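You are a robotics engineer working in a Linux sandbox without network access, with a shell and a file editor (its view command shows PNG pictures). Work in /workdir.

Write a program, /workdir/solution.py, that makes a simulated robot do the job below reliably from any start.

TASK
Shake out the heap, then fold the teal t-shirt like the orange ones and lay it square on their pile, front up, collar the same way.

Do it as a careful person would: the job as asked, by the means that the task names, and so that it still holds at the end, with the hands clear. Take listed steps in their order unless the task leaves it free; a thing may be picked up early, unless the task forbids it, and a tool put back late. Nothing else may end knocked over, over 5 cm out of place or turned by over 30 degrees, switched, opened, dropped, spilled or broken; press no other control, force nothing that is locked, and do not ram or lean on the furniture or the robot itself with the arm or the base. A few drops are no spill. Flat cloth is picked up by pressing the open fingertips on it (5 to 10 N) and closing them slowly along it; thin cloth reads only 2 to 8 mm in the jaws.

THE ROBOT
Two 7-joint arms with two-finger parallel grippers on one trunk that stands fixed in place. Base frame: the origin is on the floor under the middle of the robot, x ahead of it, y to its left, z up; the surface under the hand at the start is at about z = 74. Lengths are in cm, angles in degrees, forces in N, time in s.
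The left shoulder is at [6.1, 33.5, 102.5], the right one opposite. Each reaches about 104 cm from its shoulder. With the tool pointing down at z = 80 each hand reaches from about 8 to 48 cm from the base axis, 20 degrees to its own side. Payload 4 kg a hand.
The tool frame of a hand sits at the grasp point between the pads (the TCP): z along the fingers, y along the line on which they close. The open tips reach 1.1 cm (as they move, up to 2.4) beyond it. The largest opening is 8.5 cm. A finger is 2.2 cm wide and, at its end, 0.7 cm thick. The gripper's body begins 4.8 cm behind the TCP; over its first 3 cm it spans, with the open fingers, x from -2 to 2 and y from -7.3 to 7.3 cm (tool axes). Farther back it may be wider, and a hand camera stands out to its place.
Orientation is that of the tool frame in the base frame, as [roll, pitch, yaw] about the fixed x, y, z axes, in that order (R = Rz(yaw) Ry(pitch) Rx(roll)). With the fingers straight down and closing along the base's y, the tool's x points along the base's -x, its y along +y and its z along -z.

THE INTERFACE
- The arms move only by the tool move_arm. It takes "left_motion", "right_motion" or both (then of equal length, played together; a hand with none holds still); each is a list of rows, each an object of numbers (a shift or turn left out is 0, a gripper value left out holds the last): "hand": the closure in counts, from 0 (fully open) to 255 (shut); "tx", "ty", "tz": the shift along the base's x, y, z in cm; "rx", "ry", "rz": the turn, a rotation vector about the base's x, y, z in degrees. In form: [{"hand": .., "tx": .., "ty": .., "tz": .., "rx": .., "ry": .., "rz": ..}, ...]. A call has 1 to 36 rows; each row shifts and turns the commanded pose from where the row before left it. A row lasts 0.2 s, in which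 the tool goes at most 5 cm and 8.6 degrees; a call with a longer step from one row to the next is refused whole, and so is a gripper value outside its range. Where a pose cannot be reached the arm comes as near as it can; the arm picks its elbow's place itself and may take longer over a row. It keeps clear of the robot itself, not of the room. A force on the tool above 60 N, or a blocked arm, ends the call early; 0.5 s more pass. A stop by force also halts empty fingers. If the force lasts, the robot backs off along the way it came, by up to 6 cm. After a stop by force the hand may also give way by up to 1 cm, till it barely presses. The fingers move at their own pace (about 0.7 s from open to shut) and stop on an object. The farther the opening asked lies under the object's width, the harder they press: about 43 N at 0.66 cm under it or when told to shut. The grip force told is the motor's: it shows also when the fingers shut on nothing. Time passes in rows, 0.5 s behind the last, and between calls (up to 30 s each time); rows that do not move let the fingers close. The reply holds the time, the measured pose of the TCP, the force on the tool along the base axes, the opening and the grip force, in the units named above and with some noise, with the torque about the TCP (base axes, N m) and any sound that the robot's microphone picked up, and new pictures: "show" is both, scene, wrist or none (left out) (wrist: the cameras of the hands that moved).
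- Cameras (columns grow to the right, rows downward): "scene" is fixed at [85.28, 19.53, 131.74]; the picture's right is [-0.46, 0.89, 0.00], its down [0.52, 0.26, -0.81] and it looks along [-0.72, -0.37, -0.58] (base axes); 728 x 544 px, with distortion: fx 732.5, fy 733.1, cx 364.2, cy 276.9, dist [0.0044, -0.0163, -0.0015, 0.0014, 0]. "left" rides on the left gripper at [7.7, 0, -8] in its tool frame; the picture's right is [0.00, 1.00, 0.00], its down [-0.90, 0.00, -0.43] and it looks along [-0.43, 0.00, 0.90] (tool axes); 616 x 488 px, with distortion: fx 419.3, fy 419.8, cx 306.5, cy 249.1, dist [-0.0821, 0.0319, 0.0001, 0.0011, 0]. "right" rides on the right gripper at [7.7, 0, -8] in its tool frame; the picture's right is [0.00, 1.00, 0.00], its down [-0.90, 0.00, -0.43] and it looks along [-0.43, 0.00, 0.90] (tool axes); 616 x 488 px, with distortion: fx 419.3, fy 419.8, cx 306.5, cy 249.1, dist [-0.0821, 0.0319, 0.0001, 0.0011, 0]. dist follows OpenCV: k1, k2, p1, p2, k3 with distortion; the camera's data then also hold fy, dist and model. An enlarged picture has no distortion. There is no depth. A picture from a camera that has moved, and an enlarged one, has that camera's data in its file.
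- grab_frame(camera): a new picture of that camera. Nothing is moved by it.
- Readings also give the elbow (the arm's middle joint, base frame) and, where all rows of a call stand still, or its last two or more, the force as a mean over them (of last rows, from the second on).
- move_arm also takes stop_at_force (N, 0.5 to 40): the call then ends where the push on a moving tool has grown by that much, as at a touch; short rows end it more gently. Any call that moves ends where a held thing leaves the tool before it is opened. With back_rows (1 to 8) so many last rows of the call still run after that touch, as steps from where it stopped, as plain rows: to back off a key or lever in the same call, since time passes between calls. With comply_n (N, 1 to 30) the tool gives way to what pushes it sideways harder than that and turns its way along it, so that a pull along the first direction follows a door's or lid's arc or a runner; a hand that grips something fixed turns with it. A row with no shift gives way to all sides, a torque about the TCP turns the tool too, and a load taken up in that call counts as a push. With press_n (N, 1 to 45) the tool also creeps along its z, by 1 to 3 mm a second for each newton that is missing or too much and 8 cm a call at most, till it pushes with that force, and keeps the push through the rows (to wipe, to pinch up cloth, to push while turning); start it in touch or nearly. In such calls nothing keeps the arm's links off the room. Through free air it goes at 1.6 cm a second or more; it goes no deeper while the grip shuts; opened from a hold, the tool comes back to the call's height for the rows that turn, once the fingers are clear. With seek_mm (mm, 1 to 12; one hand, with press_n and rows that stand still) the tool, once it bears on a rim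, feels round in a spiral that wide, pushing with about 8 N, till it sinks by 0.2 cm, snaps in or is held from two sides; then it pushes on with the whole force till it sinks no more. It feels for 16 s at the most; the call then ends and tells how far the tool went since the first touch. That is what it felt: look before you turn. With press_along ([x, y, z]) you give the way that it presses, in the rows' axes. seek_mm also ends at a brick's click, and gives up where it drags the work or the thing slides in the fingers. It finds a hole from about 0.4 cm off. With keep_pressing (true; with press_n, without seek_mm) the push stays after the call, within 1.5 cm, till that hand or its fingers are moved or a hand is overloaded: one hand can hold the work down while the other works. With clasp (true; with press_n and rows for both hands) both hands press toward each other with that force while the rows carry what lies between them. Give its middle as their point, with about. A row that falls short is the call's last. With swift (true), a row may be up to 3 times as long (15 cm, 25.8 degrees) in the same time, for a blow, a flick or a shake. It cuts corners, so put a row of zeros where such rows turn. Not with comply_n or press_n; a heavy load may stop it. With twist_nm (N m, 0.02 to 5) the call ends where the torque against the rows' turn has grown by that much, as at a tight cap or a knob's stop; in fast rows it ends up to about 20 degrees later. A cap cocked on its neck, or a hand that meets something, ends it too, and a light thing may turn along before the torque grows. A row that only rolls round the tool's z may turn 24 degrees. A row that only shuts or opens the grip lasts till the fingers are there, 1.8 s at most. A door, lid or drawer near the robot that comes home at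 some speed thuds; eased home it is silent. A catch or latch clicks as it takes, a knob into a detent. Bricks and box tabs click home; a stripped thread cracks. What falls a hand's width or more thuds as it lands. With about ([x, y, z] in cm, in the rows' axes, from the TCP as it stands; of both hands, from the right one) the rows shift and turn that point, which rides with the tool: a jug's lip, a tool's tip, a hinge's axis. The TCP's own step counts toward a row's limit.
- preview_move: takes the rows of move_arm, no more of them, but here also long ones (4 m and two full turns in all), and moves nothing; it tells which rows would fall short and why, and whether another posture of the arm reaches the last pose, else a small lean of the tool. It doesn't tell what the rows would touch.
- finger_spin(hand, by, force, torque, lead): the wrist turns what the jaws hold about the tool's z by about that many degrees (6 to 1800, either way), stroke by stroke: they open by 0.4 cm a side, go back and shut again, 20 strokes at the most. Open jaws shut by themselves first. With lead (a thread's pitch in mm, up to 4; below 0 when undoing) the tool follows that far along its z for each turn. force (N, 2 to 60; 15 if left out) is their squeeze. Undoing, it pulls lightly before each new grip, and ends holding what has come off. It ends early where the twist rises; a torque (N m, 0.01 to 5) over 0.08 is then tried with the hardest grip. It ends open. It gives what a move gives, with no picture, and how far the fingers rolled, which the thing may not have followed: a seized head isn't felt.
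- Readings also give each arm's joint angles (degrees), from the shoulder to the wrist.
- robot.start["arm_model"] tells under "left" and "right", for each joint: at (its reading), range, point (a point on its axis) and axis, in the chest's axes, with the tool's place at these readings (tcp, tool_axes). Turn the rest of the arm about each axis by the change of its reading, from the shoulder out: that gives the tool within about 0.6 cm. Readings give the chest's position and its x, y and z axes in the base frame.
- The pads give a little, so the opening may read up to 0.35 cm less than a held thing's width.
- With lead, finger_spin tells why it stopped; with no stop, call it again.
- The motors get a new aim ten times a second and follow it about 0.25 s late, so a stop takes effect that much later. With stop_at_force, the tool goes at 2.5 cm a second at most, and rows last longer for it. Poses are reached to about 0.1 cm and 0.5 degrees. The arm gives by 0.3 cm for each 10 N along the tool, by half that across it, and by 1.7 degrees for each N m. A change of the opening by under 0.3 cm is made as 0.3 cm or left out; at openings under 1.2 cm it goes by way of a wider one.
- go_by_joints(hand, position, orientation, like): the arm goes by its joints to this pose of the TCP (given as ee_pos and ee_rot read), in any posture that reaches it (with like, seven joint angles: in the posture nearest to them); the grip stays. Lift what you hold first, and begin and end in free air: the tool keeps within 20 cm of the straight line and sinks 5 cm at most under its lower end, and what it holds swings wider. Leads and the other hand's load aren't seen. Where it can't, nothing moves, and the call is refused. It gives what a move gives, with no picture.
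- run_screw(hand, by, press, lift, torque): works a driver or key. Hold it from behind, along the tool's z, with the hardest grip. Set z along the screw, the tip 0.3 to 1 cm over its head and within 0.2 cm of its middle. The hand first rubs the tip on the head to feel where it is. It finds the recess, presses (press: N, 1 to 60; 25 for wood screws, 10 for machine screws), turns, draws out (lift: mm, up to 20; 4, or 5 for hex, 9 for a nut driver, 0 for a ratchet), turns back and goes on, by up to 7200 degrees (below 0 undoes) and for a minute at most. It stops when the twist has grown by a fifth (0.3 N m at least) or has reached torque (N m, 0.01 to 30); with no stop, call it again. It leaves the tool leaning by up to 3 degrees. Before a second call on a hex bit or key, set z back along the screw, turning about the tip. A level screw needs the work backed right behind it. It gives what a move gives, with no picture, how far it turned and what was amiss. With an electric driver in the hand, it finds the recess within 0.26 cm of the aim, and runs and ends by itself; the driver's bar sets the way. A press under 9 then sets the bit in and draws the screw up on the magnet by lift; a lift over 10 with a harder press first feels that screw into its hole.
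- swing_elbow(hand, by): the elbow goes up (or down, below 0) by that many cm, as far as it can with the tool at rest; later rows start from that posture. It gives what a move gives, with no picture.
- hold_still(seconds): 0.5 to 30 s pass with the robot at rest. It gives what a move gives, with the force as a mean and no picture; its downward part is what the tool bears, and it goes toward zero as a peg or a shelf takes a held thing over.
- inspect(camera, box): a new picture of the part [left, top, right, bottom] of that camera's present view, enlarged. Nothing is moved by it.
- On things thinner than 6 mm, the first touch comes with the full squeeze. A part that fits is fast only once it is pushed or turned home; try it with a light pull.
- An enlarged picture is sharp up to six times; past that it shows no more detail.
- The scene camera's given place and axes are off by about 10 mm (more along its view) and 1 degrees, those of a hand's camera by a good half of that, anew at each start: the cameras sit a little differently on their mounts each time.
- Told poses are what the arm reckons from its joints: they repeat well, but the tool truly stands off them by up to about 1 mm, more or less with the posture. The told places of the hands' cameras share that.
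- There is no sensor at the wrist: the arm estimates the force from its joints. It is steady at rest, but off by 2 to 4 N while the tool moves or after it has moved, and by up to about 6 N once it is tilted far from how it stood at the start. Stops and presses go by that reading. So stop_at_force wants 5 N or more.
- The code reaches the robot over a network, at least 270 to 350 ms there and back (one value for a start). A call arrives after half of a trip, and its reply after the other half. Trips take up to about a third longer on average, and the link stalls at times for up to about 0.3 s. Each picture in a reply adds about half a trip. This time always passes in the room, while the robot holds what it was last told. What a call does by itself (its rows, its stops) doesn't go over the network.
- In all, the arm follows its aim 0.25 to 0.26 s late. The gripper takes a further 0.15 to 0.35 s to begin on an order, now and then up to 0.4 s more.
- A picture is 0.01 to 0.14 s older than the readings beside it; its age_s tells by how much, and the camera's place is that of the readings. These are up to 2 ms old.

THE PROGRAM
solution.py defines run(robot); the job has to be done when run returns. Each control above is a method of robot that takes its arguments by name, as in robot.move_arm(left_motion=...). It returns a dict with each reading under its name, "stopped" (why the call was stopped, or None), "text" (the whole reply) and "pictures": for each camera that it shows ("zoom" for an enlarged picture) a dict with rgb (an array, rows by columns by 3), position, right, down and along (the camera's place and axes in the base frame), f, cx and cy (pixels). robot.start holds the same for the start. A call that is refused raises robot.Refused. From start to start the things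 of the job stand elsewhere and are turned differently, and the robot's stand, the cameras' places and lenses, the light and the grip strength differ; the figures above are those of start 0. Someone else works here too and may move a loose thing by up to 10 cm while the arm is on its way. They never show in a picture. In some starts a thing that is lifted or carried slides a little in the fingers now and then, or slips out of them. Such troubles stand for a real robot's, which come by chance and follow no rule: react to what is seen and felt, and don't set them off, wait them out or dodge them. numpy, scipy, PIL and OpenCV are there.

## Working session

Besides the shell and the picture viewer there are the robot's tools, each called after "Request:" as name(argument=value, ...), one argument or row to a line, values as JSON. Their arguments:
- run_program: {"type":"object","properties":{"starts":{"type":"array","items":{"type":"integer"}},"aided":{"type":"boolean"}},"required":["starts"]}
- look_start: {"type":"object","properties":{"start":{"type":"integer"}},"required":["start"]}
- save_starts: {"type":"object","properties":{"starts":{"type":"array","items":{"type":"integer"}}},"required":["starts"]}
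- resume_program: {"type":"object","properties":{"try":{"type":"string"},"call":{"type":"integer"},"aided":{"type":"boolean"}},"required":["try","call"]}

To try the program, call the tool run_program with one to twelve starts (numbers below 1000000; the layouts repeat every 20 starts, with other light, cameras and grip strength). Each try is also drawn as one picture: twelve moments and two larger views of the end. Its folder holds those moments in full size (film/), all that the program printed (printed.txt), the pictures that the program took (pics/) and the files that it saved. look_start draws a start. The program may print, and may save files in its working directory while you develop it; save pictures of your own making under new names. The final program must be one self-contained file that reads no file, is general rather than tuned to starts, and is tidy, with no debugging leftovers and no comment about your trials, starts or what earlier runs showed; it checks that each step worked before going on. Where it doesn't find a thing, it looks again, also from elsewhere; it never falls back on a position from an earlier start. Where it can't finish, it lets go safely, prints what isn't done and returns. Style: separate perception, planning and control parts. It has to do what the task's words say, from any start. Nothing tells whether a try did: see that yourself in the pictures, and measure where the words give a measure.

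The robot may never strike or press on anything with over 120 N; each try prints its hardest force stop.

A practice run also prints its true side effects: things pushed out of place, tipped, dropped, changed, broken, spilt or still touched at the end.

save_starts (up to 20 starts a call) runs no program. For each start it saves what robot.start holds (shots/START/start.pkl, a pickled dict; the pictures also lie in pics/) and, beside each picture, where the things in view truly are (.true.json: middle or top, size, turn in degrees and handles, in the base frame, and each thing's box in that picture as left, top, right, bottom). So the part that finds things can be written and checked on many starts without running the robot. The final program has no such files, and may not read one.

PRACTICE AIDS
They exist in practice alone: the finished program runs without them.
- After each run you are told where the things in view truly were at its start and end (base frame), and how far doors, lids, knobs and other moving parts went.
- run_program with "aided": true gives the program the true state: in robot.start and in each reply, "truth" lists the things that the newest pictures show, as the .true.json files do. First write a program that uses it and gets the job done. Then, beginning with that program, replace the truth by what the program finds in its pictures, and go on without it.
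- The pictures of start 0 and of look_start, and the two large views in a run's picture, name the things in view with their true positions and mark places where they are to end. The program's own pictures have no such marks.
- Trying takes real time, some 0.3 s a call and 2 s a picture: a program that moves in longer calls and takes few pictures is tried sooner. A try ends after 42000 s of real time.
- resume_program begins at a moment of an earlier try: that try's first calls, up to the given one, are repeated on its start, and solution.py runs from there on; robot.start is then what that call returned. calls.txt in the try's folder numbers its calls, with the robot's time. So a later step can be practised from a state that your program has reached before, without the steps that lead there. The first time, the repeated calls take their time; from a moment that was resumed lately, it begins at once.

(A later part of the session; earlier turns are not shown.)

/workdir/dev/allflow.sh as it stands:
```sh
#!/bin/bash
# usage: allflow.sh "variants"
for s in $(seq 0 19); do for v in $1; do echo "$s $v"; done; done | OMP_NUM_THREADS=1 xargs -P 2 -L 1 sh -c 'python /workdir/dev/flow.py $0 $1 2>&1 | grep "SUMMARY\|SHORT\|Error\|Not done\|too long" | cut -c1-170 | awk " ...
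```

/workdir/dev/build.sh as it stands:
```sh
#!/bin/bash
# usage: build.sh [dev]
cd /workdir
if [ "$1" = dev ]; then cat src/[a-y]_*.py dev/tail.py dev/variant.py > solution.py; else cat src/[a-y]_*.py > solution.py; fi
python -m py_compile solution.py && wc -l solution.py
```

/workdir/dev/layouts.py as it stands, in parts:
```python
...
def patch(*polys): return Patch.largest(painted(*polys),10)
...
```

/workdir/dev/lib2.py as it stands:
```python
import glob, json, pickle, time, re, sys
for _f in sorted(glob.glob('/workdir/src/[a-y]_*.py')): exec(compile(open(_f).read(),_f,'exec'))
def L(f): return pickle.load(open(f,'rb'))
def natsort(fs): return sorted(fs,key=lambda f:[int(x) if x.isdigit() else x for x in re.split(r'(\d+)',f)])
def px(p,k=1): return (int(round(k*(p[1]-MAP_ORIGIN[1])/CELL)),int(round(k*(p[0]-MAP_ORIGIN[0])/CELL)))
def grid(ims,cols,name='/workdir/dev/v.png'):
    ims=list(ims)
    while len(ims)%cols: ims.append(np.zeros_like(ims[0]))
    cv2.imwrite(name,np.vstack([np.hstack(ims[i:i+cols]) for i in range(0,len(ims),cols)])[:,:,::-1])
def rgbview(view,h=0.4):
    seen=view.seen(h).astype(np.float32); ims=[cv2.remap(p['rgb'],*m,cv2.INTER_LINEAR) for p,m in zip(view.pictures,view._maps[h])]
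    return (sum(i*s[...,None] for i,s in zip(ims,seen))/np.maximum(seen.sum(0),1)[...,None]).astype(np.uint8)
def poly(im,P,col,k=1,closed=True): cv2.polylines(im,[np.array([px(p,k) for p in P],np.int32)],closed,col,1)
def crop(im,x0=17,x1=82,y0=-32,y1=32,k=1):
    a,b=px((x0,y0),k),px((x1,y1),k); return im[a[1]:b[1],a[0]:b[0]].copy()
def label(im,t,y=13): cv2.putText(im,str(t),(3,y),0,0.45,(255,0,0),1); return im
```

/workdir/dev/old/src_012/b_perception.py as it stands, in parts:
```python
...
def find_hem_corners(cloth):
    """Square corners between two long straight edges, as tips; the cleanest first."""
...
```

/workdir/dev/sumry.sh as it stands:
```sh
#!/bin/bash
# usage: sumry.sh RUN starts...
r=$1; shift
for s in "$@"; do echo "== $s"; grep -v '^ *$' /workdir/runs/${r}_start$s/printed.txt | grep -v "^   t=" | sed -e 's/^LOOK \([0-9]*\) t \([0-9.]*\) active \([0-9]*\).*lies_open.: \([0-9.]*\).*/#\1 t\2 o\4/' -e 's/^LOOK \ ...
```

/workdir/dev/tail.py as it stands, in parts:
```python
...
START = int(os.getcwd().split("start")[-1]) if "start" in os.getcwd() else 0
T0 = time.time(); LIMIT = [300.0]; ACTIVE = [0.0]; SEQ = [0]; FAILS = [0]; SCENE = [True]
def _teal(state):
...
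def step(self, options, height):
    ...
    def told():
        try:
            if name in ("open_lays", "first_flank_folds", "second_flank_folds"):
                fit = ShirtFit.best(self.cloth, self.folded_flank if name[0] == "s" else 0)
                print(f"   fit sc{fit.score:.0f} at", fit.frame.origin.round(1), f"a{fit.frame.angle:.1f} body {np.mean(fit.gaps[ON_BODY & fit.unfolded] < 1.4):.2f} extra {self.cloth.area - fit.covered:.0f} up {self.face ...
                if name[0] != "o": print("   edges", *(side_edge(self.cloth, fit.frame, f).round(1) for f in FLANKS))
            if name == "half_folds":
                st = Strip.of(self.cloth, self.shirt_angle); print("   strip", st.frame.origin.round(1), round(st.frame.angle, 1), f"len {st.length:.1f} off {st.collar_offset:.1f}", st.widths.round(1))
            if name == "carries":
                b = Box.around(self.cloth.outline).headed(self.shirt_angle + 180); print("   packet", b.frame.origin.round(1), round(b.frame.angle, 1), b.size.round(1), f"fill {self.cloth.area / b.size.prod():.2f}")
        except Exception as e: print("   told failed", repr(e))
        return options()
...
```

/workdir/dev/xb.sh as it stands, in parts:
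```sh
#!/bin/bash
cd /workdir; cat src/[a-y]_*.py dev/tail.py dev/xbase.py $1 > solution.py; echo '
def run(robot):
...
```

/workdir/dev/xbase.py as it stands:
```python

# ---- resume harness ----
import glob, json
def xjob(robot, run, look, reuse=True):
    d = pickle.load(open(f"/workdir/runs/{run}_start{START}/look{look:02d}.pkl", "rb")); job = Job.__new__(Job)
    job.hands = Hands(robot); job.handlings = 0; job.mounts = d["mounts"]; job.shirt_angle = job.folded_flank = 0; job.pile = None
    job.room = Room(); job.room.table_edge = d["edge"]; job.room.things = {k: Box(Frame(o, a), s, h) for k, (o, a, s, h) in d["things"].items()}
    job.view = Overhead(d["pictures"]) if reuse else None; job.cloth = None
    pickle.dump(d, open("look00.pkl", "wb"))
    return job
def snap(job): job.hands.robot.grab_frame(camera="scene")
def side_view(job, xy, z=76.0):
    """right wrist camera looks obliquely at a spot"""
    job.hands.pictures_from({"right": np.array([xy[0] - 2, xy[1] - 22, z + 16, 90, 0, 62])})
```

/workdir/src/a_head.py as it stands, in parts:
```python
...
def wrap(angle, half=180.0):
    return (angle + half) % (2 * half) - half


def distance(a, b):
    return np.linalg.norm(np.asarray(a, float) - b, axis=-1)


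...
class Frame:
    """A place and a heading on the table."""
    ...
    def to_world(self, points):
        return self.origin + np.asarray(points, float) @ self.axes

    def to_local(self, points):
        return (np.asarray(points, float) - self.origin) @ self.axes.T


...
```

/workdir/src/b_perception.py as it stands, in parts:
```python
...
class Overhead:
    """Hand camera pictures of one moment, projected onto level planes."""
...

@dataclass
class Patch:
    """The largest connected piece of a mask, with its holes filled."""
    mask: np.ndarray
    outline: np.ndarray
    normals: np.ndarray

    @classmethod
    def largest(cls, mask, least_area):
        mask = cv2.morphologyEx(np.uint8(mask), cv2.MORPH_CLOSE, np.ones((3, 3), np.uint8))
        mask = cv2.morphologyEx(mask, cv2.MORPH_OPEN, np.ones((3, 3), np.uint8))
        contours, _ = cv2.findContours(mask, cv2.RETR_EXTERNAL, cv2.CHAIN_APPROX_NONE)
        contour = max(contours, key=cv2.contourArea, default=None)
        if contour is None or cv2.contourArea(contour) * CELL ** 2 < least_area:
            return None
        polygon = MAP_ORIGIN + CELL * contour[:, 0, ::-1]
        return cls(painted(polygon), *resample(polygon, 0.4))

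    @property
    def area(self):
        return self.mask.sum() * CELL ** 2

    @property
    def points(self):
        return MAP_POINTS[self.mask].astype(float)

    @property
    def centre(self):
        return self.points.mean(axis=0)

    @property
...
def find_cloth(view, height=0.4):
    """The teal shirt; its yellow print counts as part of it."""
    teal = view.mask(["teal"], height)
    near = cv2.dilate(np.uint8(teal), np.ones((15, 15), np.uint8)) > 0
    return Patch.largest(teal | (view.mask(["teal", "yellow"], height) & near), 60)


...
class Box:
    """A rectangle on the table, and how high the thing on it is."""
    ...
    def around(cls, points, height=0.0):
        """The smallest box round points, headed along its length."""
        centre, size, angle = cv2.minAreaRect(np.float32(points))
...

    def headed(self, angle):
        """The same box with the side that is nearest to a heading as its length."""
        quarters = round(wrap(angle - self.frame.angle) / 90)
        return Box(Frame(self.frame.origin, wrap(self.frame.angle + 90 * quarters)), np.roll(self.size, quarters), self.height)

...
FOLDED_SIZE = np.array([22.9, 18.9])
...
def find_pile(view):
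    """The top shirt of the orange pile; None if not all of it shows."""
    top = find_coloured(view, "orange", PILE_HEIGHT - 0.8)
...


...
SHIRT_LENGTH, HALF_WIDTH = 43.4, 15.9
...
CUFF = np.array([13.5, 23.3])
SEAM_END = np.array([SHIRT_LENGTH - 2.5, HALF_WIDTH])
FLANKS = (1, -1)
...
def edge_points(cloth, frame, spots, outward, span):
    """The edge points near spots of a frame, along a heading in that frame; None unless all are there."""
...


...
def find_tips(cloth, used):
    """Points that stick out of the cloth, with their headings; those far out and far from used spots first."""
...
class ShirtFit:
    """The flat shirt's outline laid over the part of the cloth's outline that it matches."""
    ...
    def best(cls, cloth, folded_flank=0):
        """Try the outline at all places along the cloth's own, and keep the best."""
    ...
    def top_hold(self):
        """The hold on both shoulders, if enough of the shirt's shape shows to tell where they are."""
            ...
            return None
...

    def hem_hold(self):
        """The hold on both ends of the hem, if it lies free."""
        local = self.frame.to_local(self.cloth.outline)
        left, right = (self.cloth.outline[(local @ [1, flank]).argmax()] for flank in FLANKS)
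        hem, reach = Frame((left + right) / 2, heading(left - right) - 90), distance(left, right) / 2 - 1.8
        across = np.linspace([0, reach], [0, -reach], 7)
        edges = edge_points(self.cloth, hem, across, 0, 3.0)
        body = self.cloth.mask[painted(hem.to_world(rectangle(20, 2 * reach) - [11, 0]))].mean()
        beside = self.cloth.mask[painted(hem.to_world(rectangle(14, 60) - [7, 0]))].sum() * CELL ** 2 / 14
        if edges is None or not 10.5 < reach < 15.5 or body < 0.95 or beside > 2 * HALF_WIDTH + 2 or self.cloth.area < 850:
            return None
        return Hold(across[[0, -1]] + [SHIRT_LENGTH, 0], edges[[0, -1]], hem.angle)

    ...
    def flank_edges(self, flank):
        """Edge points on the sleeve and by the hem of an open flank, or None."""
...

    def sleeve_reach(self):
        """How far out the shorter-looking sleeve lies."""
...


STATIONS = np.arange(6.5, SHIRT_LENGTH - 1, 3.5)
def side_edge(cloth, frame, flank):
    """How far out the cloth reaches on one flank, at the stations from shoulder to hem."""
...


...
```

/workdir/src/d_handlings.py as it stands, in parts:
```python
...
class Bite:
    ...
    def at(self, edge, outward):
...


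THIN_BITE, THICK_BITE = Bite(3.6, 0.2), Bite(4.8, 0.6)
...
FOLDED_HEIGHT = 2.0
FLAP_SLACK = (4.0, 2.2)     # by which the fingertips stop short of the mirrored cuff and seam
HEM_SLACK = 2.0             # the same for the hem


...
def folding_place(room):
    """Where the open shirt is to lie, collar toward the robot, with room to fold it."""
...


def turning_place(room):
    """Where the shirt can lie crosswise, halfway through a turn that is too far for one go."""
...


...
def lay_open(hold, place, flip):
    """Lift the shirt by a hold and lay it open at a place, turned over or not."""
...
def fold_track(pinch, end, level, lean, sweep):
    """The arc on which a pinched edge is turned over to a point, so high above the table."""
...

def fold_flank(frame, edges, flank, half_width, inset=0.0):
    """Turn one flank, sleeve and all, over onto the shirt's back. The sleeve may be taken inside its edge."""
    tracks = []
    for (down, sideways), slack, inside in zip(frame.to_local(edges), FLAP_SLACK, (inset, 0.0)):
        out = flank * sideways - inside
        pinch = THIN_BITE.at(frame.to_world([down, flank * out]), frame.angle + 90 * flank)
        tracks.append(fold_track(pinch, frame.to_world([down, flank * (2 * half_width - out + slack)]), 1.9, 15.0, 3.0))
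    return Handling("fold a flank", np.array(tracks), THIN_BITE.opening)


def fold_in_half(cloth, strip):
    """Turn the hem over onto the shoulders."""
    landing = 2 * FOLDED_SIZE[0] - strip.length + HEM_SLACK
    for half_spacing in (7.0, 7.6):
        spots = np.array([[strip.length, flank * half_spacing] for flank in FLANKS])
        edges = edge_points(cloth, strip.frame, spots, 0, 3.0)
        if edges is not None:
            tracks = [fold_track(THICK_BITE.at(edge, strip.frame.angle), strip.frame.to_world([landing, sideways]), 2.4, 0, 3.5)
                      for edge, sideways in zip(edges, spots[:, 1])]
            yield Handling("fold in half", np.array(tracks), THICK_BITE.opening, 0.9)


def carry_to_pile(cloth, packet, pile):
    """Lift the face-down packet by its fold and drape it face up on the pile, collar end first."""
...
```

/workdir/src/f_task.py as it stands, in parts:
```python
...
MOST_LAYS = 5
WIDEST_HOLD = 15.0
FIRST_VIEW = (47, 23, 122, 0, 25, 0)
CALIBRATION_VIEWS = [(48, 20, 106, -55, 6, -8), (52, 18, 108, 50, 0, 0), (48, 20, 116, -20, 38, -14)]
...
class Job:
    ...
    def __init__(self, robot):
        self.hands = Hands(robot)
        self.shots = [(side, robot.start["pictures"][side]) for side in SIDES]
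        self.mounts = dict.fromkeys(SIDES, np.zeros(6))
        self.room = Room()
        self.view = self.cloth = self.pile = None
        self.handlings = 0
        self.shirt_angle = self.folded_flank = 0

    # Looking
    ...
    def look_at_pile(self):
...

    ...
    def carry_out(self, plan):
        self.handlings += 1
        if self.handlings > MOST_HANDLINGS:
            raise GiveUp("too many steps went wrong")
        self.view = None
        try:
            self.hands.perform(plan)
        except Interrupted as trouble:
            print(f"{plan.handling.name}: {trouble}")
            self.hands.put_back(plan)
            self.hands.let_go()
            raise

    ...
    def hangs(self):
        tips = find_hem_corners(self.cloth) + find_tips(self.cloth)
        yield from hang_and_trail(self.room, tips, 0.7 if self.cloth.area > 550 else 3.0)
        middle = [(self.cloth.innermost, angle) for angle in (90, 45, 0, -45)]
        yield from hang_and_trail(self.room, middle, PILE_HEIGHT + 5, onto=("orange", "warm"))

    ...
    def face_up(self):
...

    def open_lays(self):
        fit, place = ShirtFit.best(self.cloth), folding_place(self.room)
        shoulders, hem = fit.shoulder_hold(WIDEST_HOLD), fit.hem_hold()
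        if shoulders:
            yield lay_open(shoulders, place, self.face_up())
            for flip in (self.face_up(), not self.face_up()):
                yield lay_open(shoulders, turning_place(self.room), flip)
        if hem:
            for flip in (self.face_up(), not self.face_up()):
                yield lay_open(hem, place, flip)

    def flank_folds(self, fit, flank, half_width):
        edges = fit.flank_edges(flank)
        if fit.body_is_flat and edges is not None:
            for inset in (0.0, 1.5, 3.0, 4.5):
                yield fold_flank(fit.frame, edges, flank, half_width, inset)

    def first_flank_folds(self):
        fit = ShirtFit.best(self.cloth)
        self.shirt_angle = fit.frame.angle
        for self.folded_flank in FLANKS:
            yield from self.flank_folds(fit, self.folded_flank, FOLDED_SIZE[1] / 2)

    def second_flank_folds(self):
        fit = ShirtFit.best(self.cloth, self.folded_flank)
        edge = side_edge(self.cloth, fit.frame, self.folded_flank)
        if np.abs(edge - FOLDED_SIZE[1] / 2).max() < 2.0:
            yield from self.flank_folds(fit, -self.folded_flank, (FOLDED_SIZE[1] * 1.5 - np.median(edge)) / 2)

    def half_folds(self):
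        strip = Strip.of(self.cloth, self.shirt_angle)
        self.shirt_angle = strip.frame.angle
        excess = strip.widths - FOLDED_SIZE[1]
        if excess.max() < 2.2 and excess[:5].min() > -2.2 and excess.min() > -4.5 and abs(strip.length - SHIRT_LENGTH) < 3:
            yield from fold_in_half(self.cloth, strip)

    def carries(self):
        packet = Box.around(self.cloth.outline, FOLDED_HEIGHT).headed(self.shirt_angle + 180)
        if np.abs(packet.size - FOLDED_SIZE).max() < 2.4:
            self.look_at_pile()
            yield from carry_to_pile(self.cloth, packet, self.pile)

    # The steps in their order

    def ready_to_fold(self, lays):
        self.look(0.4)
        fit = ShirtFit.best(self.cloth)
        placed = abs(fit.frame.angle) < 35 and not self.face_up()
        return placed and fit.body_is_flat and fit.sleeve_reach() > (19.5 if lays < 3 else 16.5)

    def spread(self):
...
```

View /workdir/dev/v1.png

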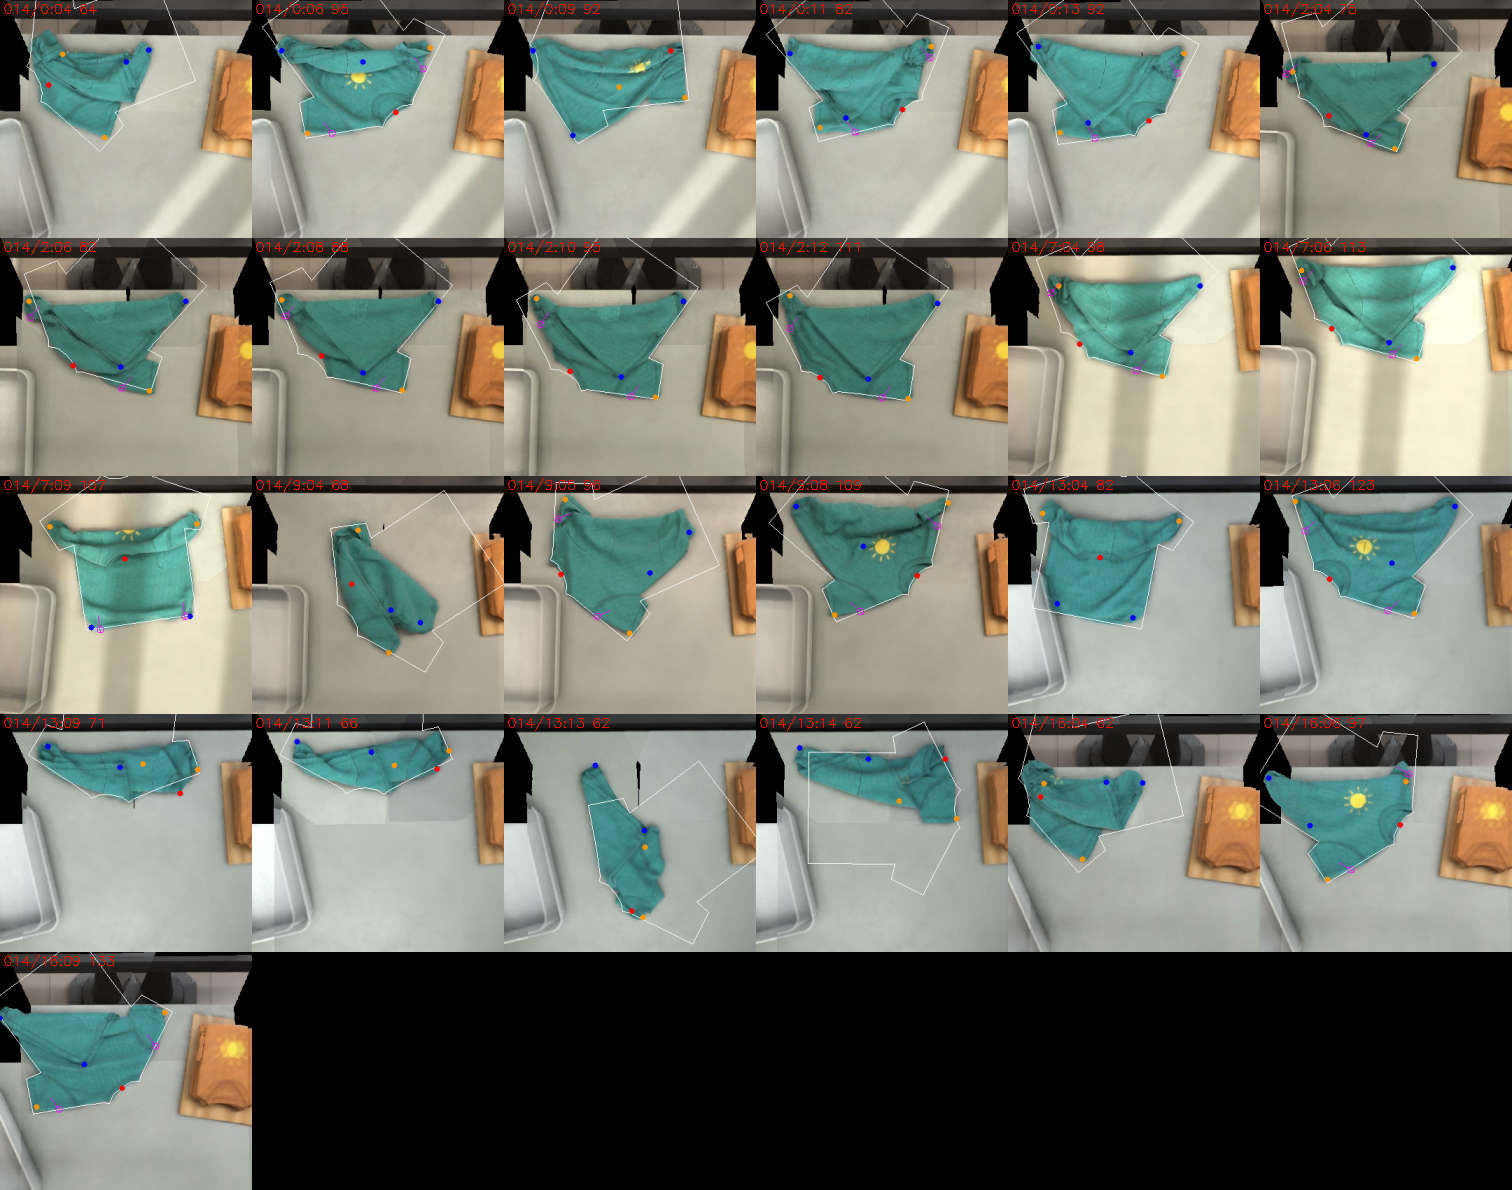

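```bash
cd /workdir && dev/sumry.sh 014 7 9 16
```

```text
== 7
#1 t34.0 o0.21
#2 t40.4 o0.21 DO shake out ok
#3 t74.9 o0.45 DO stretch ok
#4 t106.6 o0.52    fit sc98 at [ 44.5 -19.1] a137.1 body 0.33 extra 7 up False STEP open_lays False DO shake out ok
#5 t140.0 o0.4 DO stretch ok
#6 t168.6 o0.55    fit sc113 at [ 40.7 -18.5] a137.9 body 0.43 extra 11 up False DO lay open ok
#7 t198.6 o0.82    fit sc121 at [ 51.5 -16.9] a109.7 body 0.55 extra 2 up False STEP open_lays False DO shake out ok
#8 t231.7 o0.36 DO stretch ok
#9 t264.1 o0.63    fit sc107 at [12.8 -3.9] a8.3 body 0.68 extra 21 up False DO lay open ok
#10 t295.4 o0.89    fit sc168 at [26.  -1.8] a2.5 body 0.93 extra 1 up False DO lay open ok
#11 t325.2 o0.95    fit sc197 at [28.8  0.9] a-1.4 body 0.98 extra 11 up False    edges [18.9 21.8 21.1 19.9 15.9 15.9 15.8 15.9 16.  16.  15.9] [19.8 23.1 23.  20.9 16.  16.1 16.  16.1 15.9 15.8 15.5] DO fold a flank ok
#12 t349.0 o0.75    fit sc136 at [29.1  1.2] a0.1 body 0.96 extra 13 up False    edges [9.8 9.6 9.2 9.1 9.  9.2 9.  8.9 8.6 8.4 8.4] [20.  23.4 23.6 21.2 16.  16.  16.  15.8 15.8 15.4 15.2] DO fold a flank ok
#13 t375.7 o0.5    strip [30.1  2.2] 3.3 len 43.4 off -0.7 [18.9 18.8 18.6 17.9 17.8 17.6 17.5 16.8 15.2 15.9 15.7] DO fold in half ok
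#14 t401.0 o0.27    packet [40.8  3.3] -176.7 [21.2 19.9] fill 0.91
#15 t408.5 o0.27 DO carry to the pile ok
#16 t434.9 o0.29
#17 t440.1 o0.29 FINAL True turn 4.1 size [22.3 20.4] over [ 0.4  1.2 -0.6  0.6] fill 0.90 

== 9
#1 t33.9 o0.19
#2 t40.4 o0.19 DO shake out ok
#3 t74.3 o0.42 DO stretch stretch: a pinch caught nothing
#4 t94.4 o0.42 DO stretch ok
#5 t122.7 o0.64    fit sc97 at [ 42.8 -22.6] a114.4 body 0.28 extra 5 up False DO lay open ok
#6 t155.1 o0.84    fit sc128 at [26.7  0.3] a4.6 body 0.60 extra 8 up False STEP open_lays False DO shake out ok
#7 t193.1 o0.45 DO stretch ok
#8 t222.6 o0.64    fit sc109 at [43.5  8.9] a-130.5 body 0.29 extra 9 up True DO lay open ok
#9 t255.3 o0.73    fit sc111 at [21.6 -8.5] a19.8 body 0.69 extra 6 up False DO lay open ok
#10 t284.4 o0.93    fit sc187 at [25.8  0.1] a-0.1 body 0.99 extra 3 up False    edges [17.4 19.9 19.6 17.8 16.  16.  15.8 15.8 15.6 15.6 15.2] [18.1 20.1 20.5 19.9 15.6 15.5 15.4 15.6 15.6 15.6 15.8] DO fold a flank ok
#11 t305.1 o0.73    fit sc132 at [26.1  0.4] a1.4 body 1.00 extra 9 up False    edges [8.9 9.  8.7 8.6 8.7 8.7 8.8 8.7 8.5 8.3 8.2] [18.5 20.5 20.9 20.2 15.8 15.8 15.9 16.  15.8 15.9 16. ] DO fold a flank ok
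#12 t332.9 o0.51    strip [26.8 -1.1] 2.7 len 43.1 off 0.2 [18.8 18.9 18.5 18.5 18.4 18.3 18.3 18.  17.6 16.8 15.9] DO fold in half ok
#13 t359.4 o0.27    packet [38. -1.] -176.2 [22.1 19.2] fill 0.91
#14 t366.8 o0.27 DO carry to the pile ok
#15 t391.4 o0.29
#16 t398.6 o0.29 FINAL True turn -0.9 size [22.6 19.8] over [ 0.   1.  -0.2 -0. ] fill 0.91 

== 16
#1 t32.2 o0.18
#2 t36.8 o0.18 DO shake out ok
#3 t68.7 o0.32 DO stretch ok
#4 t101.4 o0.4    fit sc63 at [ 37.7 -33.9] a103.3 body 0.31 extra 9 up False STEP open_lays False DO shake out ok
#5 t138.6 o0.49 DO stretch ok
#6 t170.7 o0.55    fit sc97 at [46.5  3. ] a-121.5 body 0.32 extra 6 up True DO lay open ok
#7 t202.8 o0.71    fit sc95 at [ 31.7 -14.7] a23.4 body 0.46 extra 5 up False STEP open_lays False DO shake out ok
#8 t232.2 o0.44 DO stretch ok
#9 t260.8 o0.65    fit sc134 at [54.  -2.5] a-143.8 body 0.45 extra 10 up False DO lay open ok
#10 t299.5 o0.94    fit sc178 at [ 53.8 -27.5] a102.0 body 0.94 extra 18 up False x DO lay open ok
#11 t332.1 o0.91    fit sc158 at [ 34.3 -14.3] a20.7 body 0.88 extra 8 up False DO lay open ok
#12 t365.4 o0.93    fit sc186 at [ 32.2 -13.8] a16.4 body 0.99 extra 18 up False    edges [17.6 18.5 18.8 18.9 16.  16.  16.1 16.2 16.1 16.1 15.6] [20.9 20.4 20.1 19.9 16.3 16.1 16.1 16.  15.8 15.7 15.5] DO fold a flank ok
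#13 t384.7 o0.71    fit sc123 at [ 32.  -12.8] a16.5 body 0.95 extra 8 up False    edges [9.1 8.9 8.3 8.2 8.3 8.3 8.2 8.  7.5 6.7 5.9] [20.6 20.7 20.3 20.3 16.3 16.  16.  15.9 15.7 15.6 15.3] STEP second_flank_folds False DO shake out ok
#14 t421.5 o0.4 Not done: dev time limit 
```

```bash
cd /workdir && cat dev/t_zoom.py && python dev/t_zoom.py 014 7:11 7:12 7:13 7:14 9:10 9:11 9:12 9:13 16:12 16:13 7:17 9:16
```

```text
"""usage: t_zoom.py RUN start:look ... : raw wrist picture cropped round the teal shirt"""
exec(open('/workdir/dev/lib2.py').read())
ims=[]; S=int(__import__('os').environ.get('S',380)); COLS=int(__import__('os').environ.get('C',4))
for a in sys.argv[2:]:
    s,n=a.split(':'); d=L(f'/workdir/runs/{sys.argv[1]}_start{s}/look{int(n):02d}.pkl'); p=d['pictures'][0]
    m=cv2.morphologyEx(np.uint8(Overhead._classify(p)['teal']),cv2.MORPH_OPEN,np.ones((5,5),np.uint8)); ys,xs=np.nonzero(m); c=((xs.min()+xs.max())/2,(ys.min()+ys.max())/2); r=int(max(np.ptp(xs),np.ptp(ys))+30)
    im=cv2.resize(cv2.getRectSubPix(p['rgb'],(r,r),c),(S,S),interpolation=cv2.INTER_CUBIC)
    t=[t for t in d['truth'] or [] if 'teal' in t['name']]
    ims.append(label(im,f"{a} top {t[0]['top_z'] if t else ''}"))
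grid(ims,COLS)
```

View /workdir/dev/v.png

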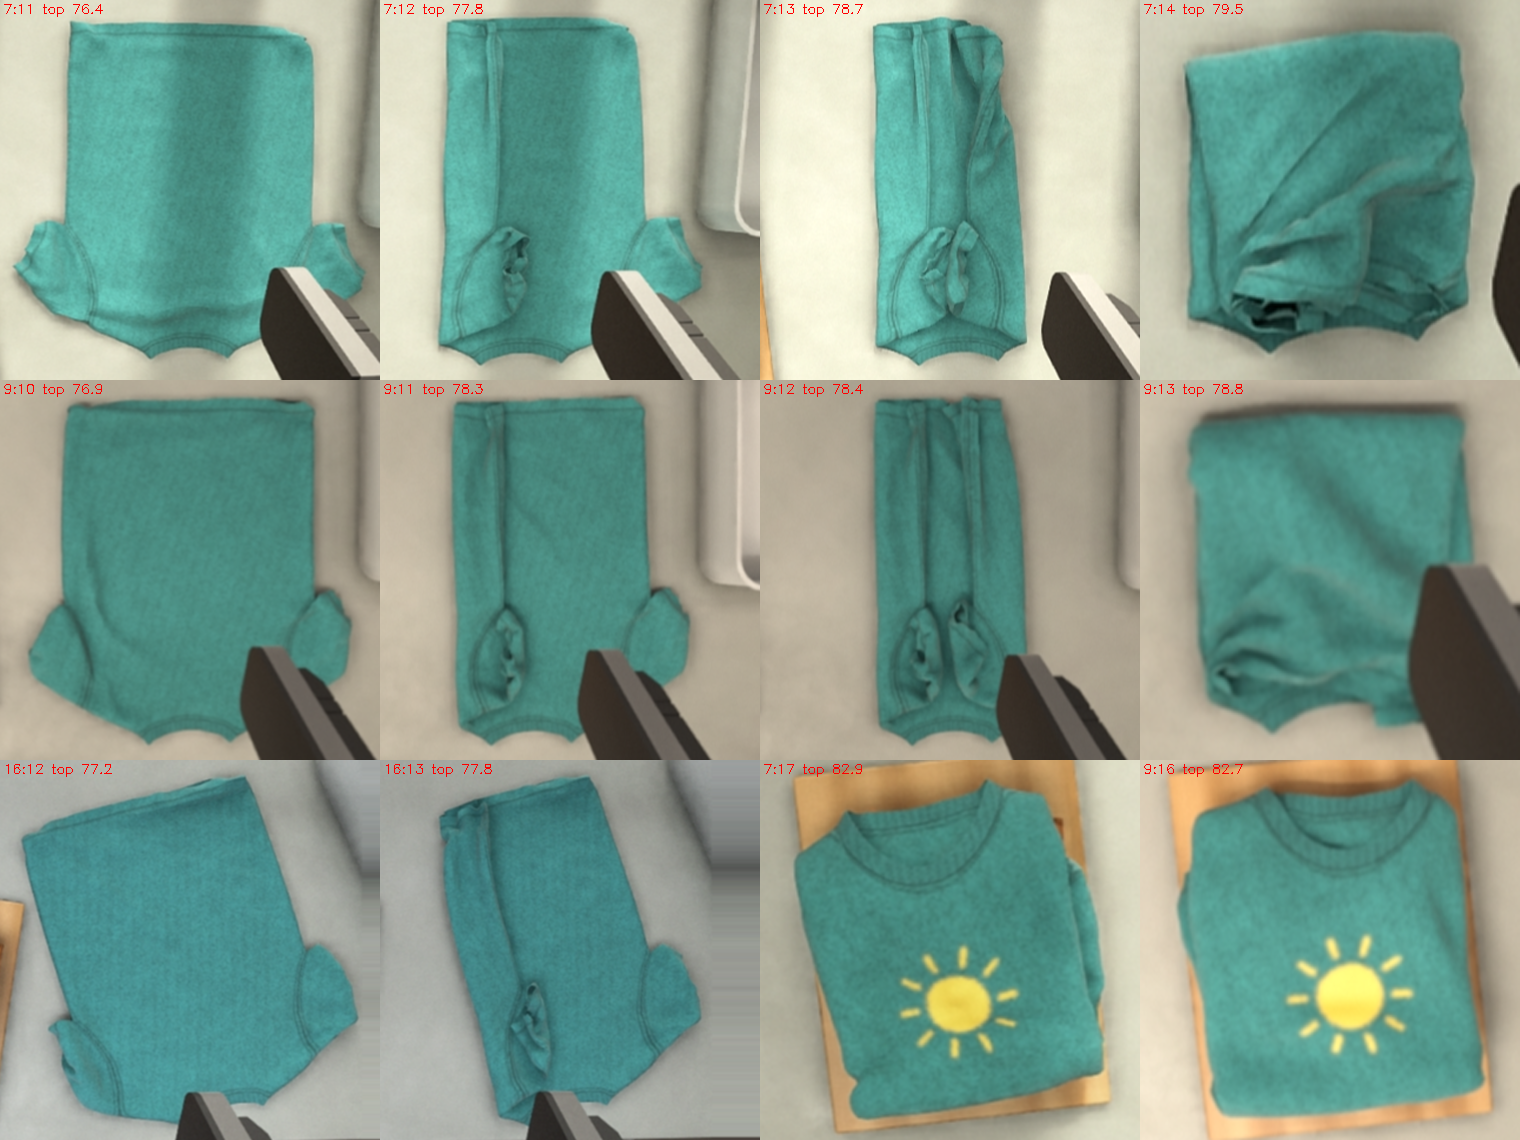

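```bash
cd /workdir && cp -r src dev/old/src_014b && python - <<'EOF'
import re
def sub(f, a, b):
    s = open(f).read(); assert s.count(a) == 1, (f, a, s.count(a)); open(f, 'w').write(s.replace(a, b))
P, D, T = 'src/b_perception.py', 'src/d_handlings.py', 'src/f_task.py'

# strip: middle line from the upper half, hem's own middle
s = open(P).read()
i = s.index('@dataclass\nclass Strip:')
s = s[:i] + '''@dataclass
class Strip:
    """The shirt with both flanks folded in. Its frame lies at the collar's tips, on its upper half's middle line."""
    frame: Frame
    length: float
    widths: np.ndarray
    collar_offset: float
    hem_offset: float

    @classmethod
    def of(cls, cloth, angle):
        """Measure a strip that runs about along a heading from its collar."""
        frame, upper = Box.around(cloth.outline).frame, STATIONS < 0.65 * SHIRT_LENGTH
        frame = Frame(frame.origin, angle + wrap(frame.angle - angle, 90))
        for _ in range(3):
            frame = Frame(frame.to_world([frame.to_local(cloth.outline)[:, 0].min(), 0]), frame.angle)
            left, right = (side_edge(cloth, frame, flank) for flank in FLANKS)
            slope, offset = np.polyfit(STATIONS[upper], (left - right)[upper] / 2, 1)
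            frame = Frame(frame.to_world([0, offset]), frame.angle + np.degrees(slope))
        down, sideways = frame.to_local(cloth.outline).T
        tips = [sideways[half][down[half].argmin()] for half in (sideways > 0, sideways < 0)]
        return cls(frame, np.median(down[down > down.max() - 2.5]), left + right, np.mean(tips), (left - right)[-1] / 2)

    @property
    def is_even(self):
        """Whether it is straight and about as wide as a folded shirt, with the collar in its middle."""
        excess = self.widths - FOLDED_SIZE[1]
        return (excess.max() < 2.0 and excess[:6].min() > -2.2 and excess.min() > -4.5
                and abs(self.length - SHIRT_LENGTH) < 3 and abs(self.collar_offset) < 1.8 and abs(self.hem_offset) < 2.2)
'''
open(P, 'w').write(s)

sub(P, '''    def headed(self, angle):
''', '''    @classmethod
    def squared_to(cls, patch, angle, height):
        """The box round a patch that follows its straight edges, headed about along an angle."""
        bearings = np.degrees(np.arctan2(*patch.normals.T[::-1]))
        angle = cls.around(patch.outline).headed(angle).frame.angle
        for _ in range(5):
            errors = wrap(bearings - angle, 45)
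            angle += np.average(errors, weights=np.exp(-(errors / 12) ** 2) + 1e-9)
        turned = Frame(np.zeros(2), angle)
        local = turned.to_local(patch.outline)
        return cls(Frame(turned.to_world(local.min(axis=0) + local.max(axis=0)) / 2, angle), np.ptp(local, axis=0), height)

    def headed(self, angle):
''')
sub(P, 'distance(left, right) / 2 - 1.8', 'distance(left, right) / 2 - 1.4')
sub(P, 'not 10.5 < reach < 15.5', 'not 10.9 < reach < 15.9')

sub(D, '''FLAP_SLACK = (4.0, 2.2)     # by which the fingertips stop short of the mirrored cuff and seam
HEM_SLACK = 2.0             # the same for the hem
''', '''CREASES = FOLDED_SIZE[1] / 2 - np.array([0.0, 0.5])     # from the middle line, at the sleeve and at the hem
FLAP_SLACK = (4.0, 4.4)     # by which the fingertips stop short of the mirrored cuff and seam
HEM_SLACK = 2.0             # the same for the hem
''')
sub(D, '''def fold_flank(frame, edges, flank, half_width, inset=0.0):''', '''def fold_flank(frame, edges, flank, creases, inset):''')
sub(D, '''    for (down, sideways), slack, inside in zip(frame.to_local(edges), FLAP_SLACK, (inset, 0.0)):''',
       '''    for (down, sideways), crease, slack, inside in zip(frame.to_local(edges), creases, FLAP_SLACK, (inset, 0.0)):''')
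sub(D, '(2 * half_width - out + slack)', '(2 * crease - out + slack)')
sub(D, '''        spots = np.array([[strip.length, flank * half_spacing] for flank in FLANKS])
        edges = edge_points(cloth, strip.frame, spots, 0, 3.0)
        if edges is not None:
            tracks = [fold_track(THICK_BITE.at(edge, strip.frame.angle), strip.frame.to_world([landing, sideways]), 2.4, 0, 3.5)
                      for edge, sideways in zip(edges, spots[:, 1])]
''', '''        spots = [[strip.length, strip.hem_offset + flank * half_spacing] for flank in FLANKS]
        edges = edge_points(cloth, strip.frame, spots, 0, 3.0)
        if edges is not None:
            ends = strip.frame.to_world([[landing, flank * half_spacing] for flank in FLANKS])
            tracks = [fold_track(THICK_BITE.at(edge, strip.frame.angle), end, 2.4, 0, 3.5) for edge, end in zip(edges, ends)]
''')

sub(T, 'WIDEST_HOLD = 15.0\n', '')
sub(T, '''        self.handlings = 0
''', '''        self.handlings = 0
        self.released = []
''')
sub(T, '''        self.view = None
        try:
''', '''        self.view, self.released = None, plan.handling.tracks[:, -3, :2]
        try:
''')
sub(T, '''        tips = find_hem_corners(self.cloth) + find_tips(self.cloth)
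''', '''        tips = find_tips(self.cloth, self.released)
''')
s = open(T).read()
i, j = s.index('    def open_lays(self):'), s.index('    # The steps in their order')
s = s[:i] + '''    def open_lays(self):
        """The end that hung free last time is held now. A turn too far for one go is made in two."""
        fit, flip = ShirtFit.best(self.cloth), self.face_up()
        top, hem = fit.top_hold(), fit.hem_hold()
        place, aside = folding_place(self.room), turning_place(self.room)
        hem_was_held = hem and distance(hem.edges[:, None], self.released).min(axis=1).max() < 8
        ways = [(top, place, flip), (hem, place, flip)][::1 if hem_was_held else -1]
        ways += [(top, aside, flip), (top, aside, not flip), (hem, place, not flip)]
        return (lay_open(*way) for way in ways if way[0])

    def flank_folds(self, fit, flank, creases):
        edges = fit.flank_edges(flank)
        if fit.body_is_flat and edges is not None:
            for inset in (0.0, 1.5, 3.0, 4.5):
                yield fold_flank(fit.frame, edges, flank, creases, inset)

    def first_flank_folds(self):
        fit = ShirtFit.best(self.cloth)
        self.shirt_angle = fit.frame.angle
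        for self.folded_flank in FLANKS:
            yield from self.flank_folds(fit, self.folded_flank, CREASES)

    def second_flank_folds(self):
        """This crease makes up for half of what the first one is off."""
        fit = ShirtFit.best(self.cloth, self.folded_flank)
        edge = side_edge(self.cloth, fit.frame, self.folded_flank)
        off = edge - np.interp(STATIONS, [CUFF[0], SEAM_END[0]], CREASES)
        if off.max() < 2.2 and off[:6].min() > -2.0 and off.min() > -2.8:
            yield from self.flank_folds(fit, -self.folded_flank, CREASES - np.array([off[:5].mean(), off[-2:].mean()]) / 2)

    def half_folds(self):
        strip = Strip.of(self.cloth, self.shirt_angle)
        self.shirt_angle = strip.frame.angle
        return fold_in_half(self.cloth, strip) if strip.is_even else []

    def carries(self):
        packet = Box.squared_to(self.cloth, self.shirt_angle + 180, FOLDED_HEIGHT)
        if np.abs(packet.size - FOLDED_SIZE).max() < 2.4 and self.cloth.area > 0.82 * packet.size.prod():
            self.look_at_pile()
            yield from carry_to_pile(self.cloth, packet, self.pile)

''' + s[j:]
s = s.replace('fit.sleeve_reach() > (19.5 if lays < 3 else 16.5)', 'fit.sleeve_reach() > (18.0 if lays < 3 else 16.5)')
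open(T, 'w').write(s)

sub('dev/tail.py', 'b = Box.around(self.cloth.outline).headed(self.shirt_angle + 180)', 'b = Box.squared_to(self.cloth, self.shirt_angle + 180, 2)')
sub('dev/tail.py', 'off {st.collar_offset:.1f}"', 'off {st.collar_offset:.1f} hem {st.hem_offset:.1f}"')
sub('dev/tail.py', 'LIMIT = [300.0]', 'LIMIT = [420.0]')
sub('dev/xbase.py', 'job.pile = None', 'job.pile = None; job.released = [p[-3, :2] for p in d["plan"][1].values()] if d["plan"] else []')
EOF
dev/build.sh; cat > /tmp/t.py <<'EOF'
exec(open('/workdir/dev/lib2.py').read())
for run,s,n in (('014',7,13),('014',9,12)):
    d=L(f'/workdir/runs/{run}_start{s}/look{n:02d}.pkl'); c=find_cloth(Overhead(d['pictures']),0.7); st=Strip.of(c,0)
    print(st, st.is_even)
    d=L(f'/workdir/runs/{run}_start{s}/look{n+1:02d}.pkl'); c=find_cloth(Overhead(d['pictures']),1.2); print(Box.squared_to(c,180,2), Box.around(c.outline).headed(180))
    d=L(f'/workdir/runs/{run}_start{s}/look{n+2:02d}.pkl'); p=find_pile(Overhead(d['pictures'])); print('pile',p)
    d=L(f'/workdir/runs/{run}_start{s}/look{n+4:02d}.pkl'); c=find_cloth(Overhead(d['pictures']),6.3); print(Box.squared_to(c,p.frame.angle,2), Box.around(c.outline).headed(p.frame.angle))
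    print([t for t in d['truth'] if 'shirt' in t['name']])
EOF
python /tmp/t.py
```

```text
1469 solution.py
Strip(frame=Frame(origin=array([30.12536196,  2.38189374]), angle=np.float64(2.705074194396256)), length=np.float64(43.25896581073589), widths=array([18.8937948 , 18.83721085, 18.6335243 , 17.84545814, 17.77001286,
       17.64177158, 17.45694634, 16.80384038, 15.21317041, 15.89048553,
       15.67163932]), collar_offset=np.float64(-0.8002390509174435), hem_offset=np.float64(0.2653298115844467)) True
Box(frame=Frame(origin=array([40.78895267,  3.41083147]), angle=np.float64(-176.20789059231663)), size=array([21.24921271, 19.86230088]), height=2) Box(frame=Frame(origin=array([40.83608627,  3.34251404]), angle=-176.73375010490417), size=array([21.22018814, 19.85885048]), height=0.0)
pile Box(frame=Frame(origin=array([36.13946533, 37.46171951]), angle=8.392646789550781), size=array([22.9, 18.9]), height=4.8)
Box(frame=Frame(origin=array([36.53668662, 37.67271767]), angle=np.float64(11.412547689508411)), size=array([22.31390103, 20.44018843]), height=2) Box(frame=Frame(origin=array([36.48668671, 37.60840988]), angle=12.529111862182617), size=array([22.25261307, 20.36106873]), height=0.0)
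[{'name': 'teal t-shirt', 'centre': [35.6, 37.6, 80.5], 'corners': [[25.2, 44.8, 81.2], [27.9, 26.9, 80.5], [47.7, 31.2, 79.8], [43.2, 49.3, 78.7]], 'top_z': 82.9, 'own_corners': [[43.9, 41.7, 80.4], [44.9, 30.7, 80.2], [40.2, 36.8, 80.5], [37.9, 39.9, 80.3]], 'lies_open': 0.29, 'neck': [46.9, 40.1, 79.1]}, {'name': 'folded orange t-shirt', 'centre': [36.0, 37.2, 78.0], 'size': [18.9, 22.9, 2.1], 'yaw': -82.0, 'tilt': 0, 'foot_top_z': [77.0, 79.0]}, {'name': 'folded orange t-shirt', 'centre': [36.5, 37.9, 75.9], 'size': [18.9, 22.9, 2.1], 'yaw': -85.0, 'tilt': 0, 'foot_top_z': [74.9, 77.0]}]
Strip(frame=Frame(origin=array([26.85852814, -0.72619028]), angle=np.float64(1.5377072767246411)), length=np.float64(43.07968895710697), widths=array([18.62505909, 18.84423777, 18.44438161, 18.38918419, 18.39699446,
       18.24852512, 18.24852512, 18.01416742, 17.59913224, 16.84318907,
       15.86173116]), collar_offset=np.float64(-0.11076873716519708), hem_offset=np.float64(0.9019447056667413)) True
Box(frame=Frame(origin=array([37.97412087, -1.02346155]), angle=np.float64(-176.55132892443967)), size=array([22.03575523, 19.22877822]), height=2) Box(frame=Frame(origin=array([37.97218323, -1.03722191]), angle=-176.17169380187988), size=array([22.07887268, 19.16160202]), height=0.0)
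pile Box(frame=Frame(origin=array([43.59179688, 36.83316803]), angle=6.640361309051514), size=array([22.9, 18.9]), height=4.8)
Box(frame=Frame(origin=array([43.6440294 , 37.41193702]), angle=np.float64(5.904114592007607)), size=array([22.6436269 , 19.81433582]), height=2) Box(frame=Frame(origin=array([43.6379776 , 37.42392731]), angle=5.706501483917236), size=array([22.63264465, 19.8095932 ]), height=0.0)
[{'name': 'teal t-shirt', 'centre': [42.4, 37.2, 80.5], 'corners': [[32.3, 44.9, 80.2], [34.1, 26.8, 80.1], [54.2, 29.3, 79.2], [53.1, 46.1, 80.2]], 'top_z': 82.7, 'own_corners': [[49.9, 44.0, 79.5], [52.0, 34.5, 80.1], [43.9, 34.3, 79.9], [47.2, 42.0, 80.5]], 'lies_open': 0.29, 'neck': [54.2, 36.4, 79.2]}, {'name': 'folded orange t-shirt', 'centre': [43.4, 36.6, 78.0], 'size': [18.9, 22.9, 2.1], 'yaw': -83.0, 'tilt': 0, 'foot_top_z': [77.0, 79.0]}, {'name': 'folded orange t-shirt', 'centre': [43.9, 37.3, 75.9], 'size': [18.9, 22.9, 2.1], 'yaw': -86.0, 'tilt': 0, 'foot_top_z': [74.9, 77.0]}]
```

```bash
cd /workdir && python - <<'EOF'
s=open('src/b_perception.py').read()
i,j=s.index('    @classmethod\n    def squared_to'),s.index('    def headed(self')
open('src/b_perception.py','w').write(s[:i]+s[j:])
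s=open('src/f_task.py').read()
open('src/f_task.py','w').write(s.replace('Box.squared_to(self.cloth, self.shirt_angle + 180, FOLDED_HEIGHT)','Box.around(self.cloth.outline, FOLDED_HEIGHT).headed(self.shirt_angle + 180)'))
s=open('dev/tail.py').read()
open('dev/tail.py','w').write(s.replace('b = Box.squared_to(self.cloth, self.shirt_angle + 180, 2)','b = Box.around(self.cloth.outline).headed(self.shirt_angle + 180)'))
EOF
dev/build.sh; time dev/allflow.sh "0 1 2 3" > dev/allflow.txt; grep -c SUMMARY dev/allflow.txt; grep -v SUMMARY dev/allflow.txt | head; grep SUMMARY dev/allflow.txt | cut -d' ' -f4- | sed 's/@-\?[0-9]*//g' | sort | uniq -c | sort -rn
```

```text
1457 solution.py
80
     27 ['out', 'stretch', 'open', 'open', 'flank', 'flank', 'half', 'pile']
     18 ['out', 'stretch', 'open A11', 'open', 'flank', 'flank', 'half', 'pile']
      9 ['out', 'stretch', 'open A13', 'open', 'flank', 'flank', 'half', 'pile']
      9 ['out', 'stretch', 'open A12', 'open', 'flank', 'flank', 'half', 'pile']
      6 ['out', 'stretch', 'open A10', 'open', 'flank', 'flank', 'half', 'pile']
      2 ['out', 'stretch', 'open A10', 'open', 'flank', 'flank A12', 'half', 'pile']
      1 ['out', 'stretch', 'open', 'open A12', 'flank', 'flank', 'half', 'pile']
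      1 ['out', 'stretch', 'open A13', 'open', 'flank', 'flank A12', 'half', 'pile']
      1 ['out', 'stretch', 'open A12', 'open A13', 'flank', 'flank', 'half', 'pile']
      1 ['out', 'stretch', 'open A11', 'open', 'flank A13', 'flank', 'half', 'pile']
      1 ['out', 'stretch', 'open A11', 'open', 'flank A11', 'flank', 'half', 'pile']
      1 ['out', 'stretch', 'open A11', 'open A13', 'flank', 'flank', 'half', 'pile']
      1 ['out', 'stretch', 'open A11', 'open A12', 'flank', 'flank', 'half', 'pile']
      1 ['out', 'stretch', 'open A10', 'open', 'flank', 'flank A13', 'half', 'pile']
      1 ['out', 'stretch', 'open A10', 'open', 'flank A13', 'flank A12', 'half', 'pile']
real	3m30.961s
user	6m44.838s
sys	0m11.711s
```

```bash
cd /workdir && dev/build.sh dev
```

```text
1530 solution.py
```

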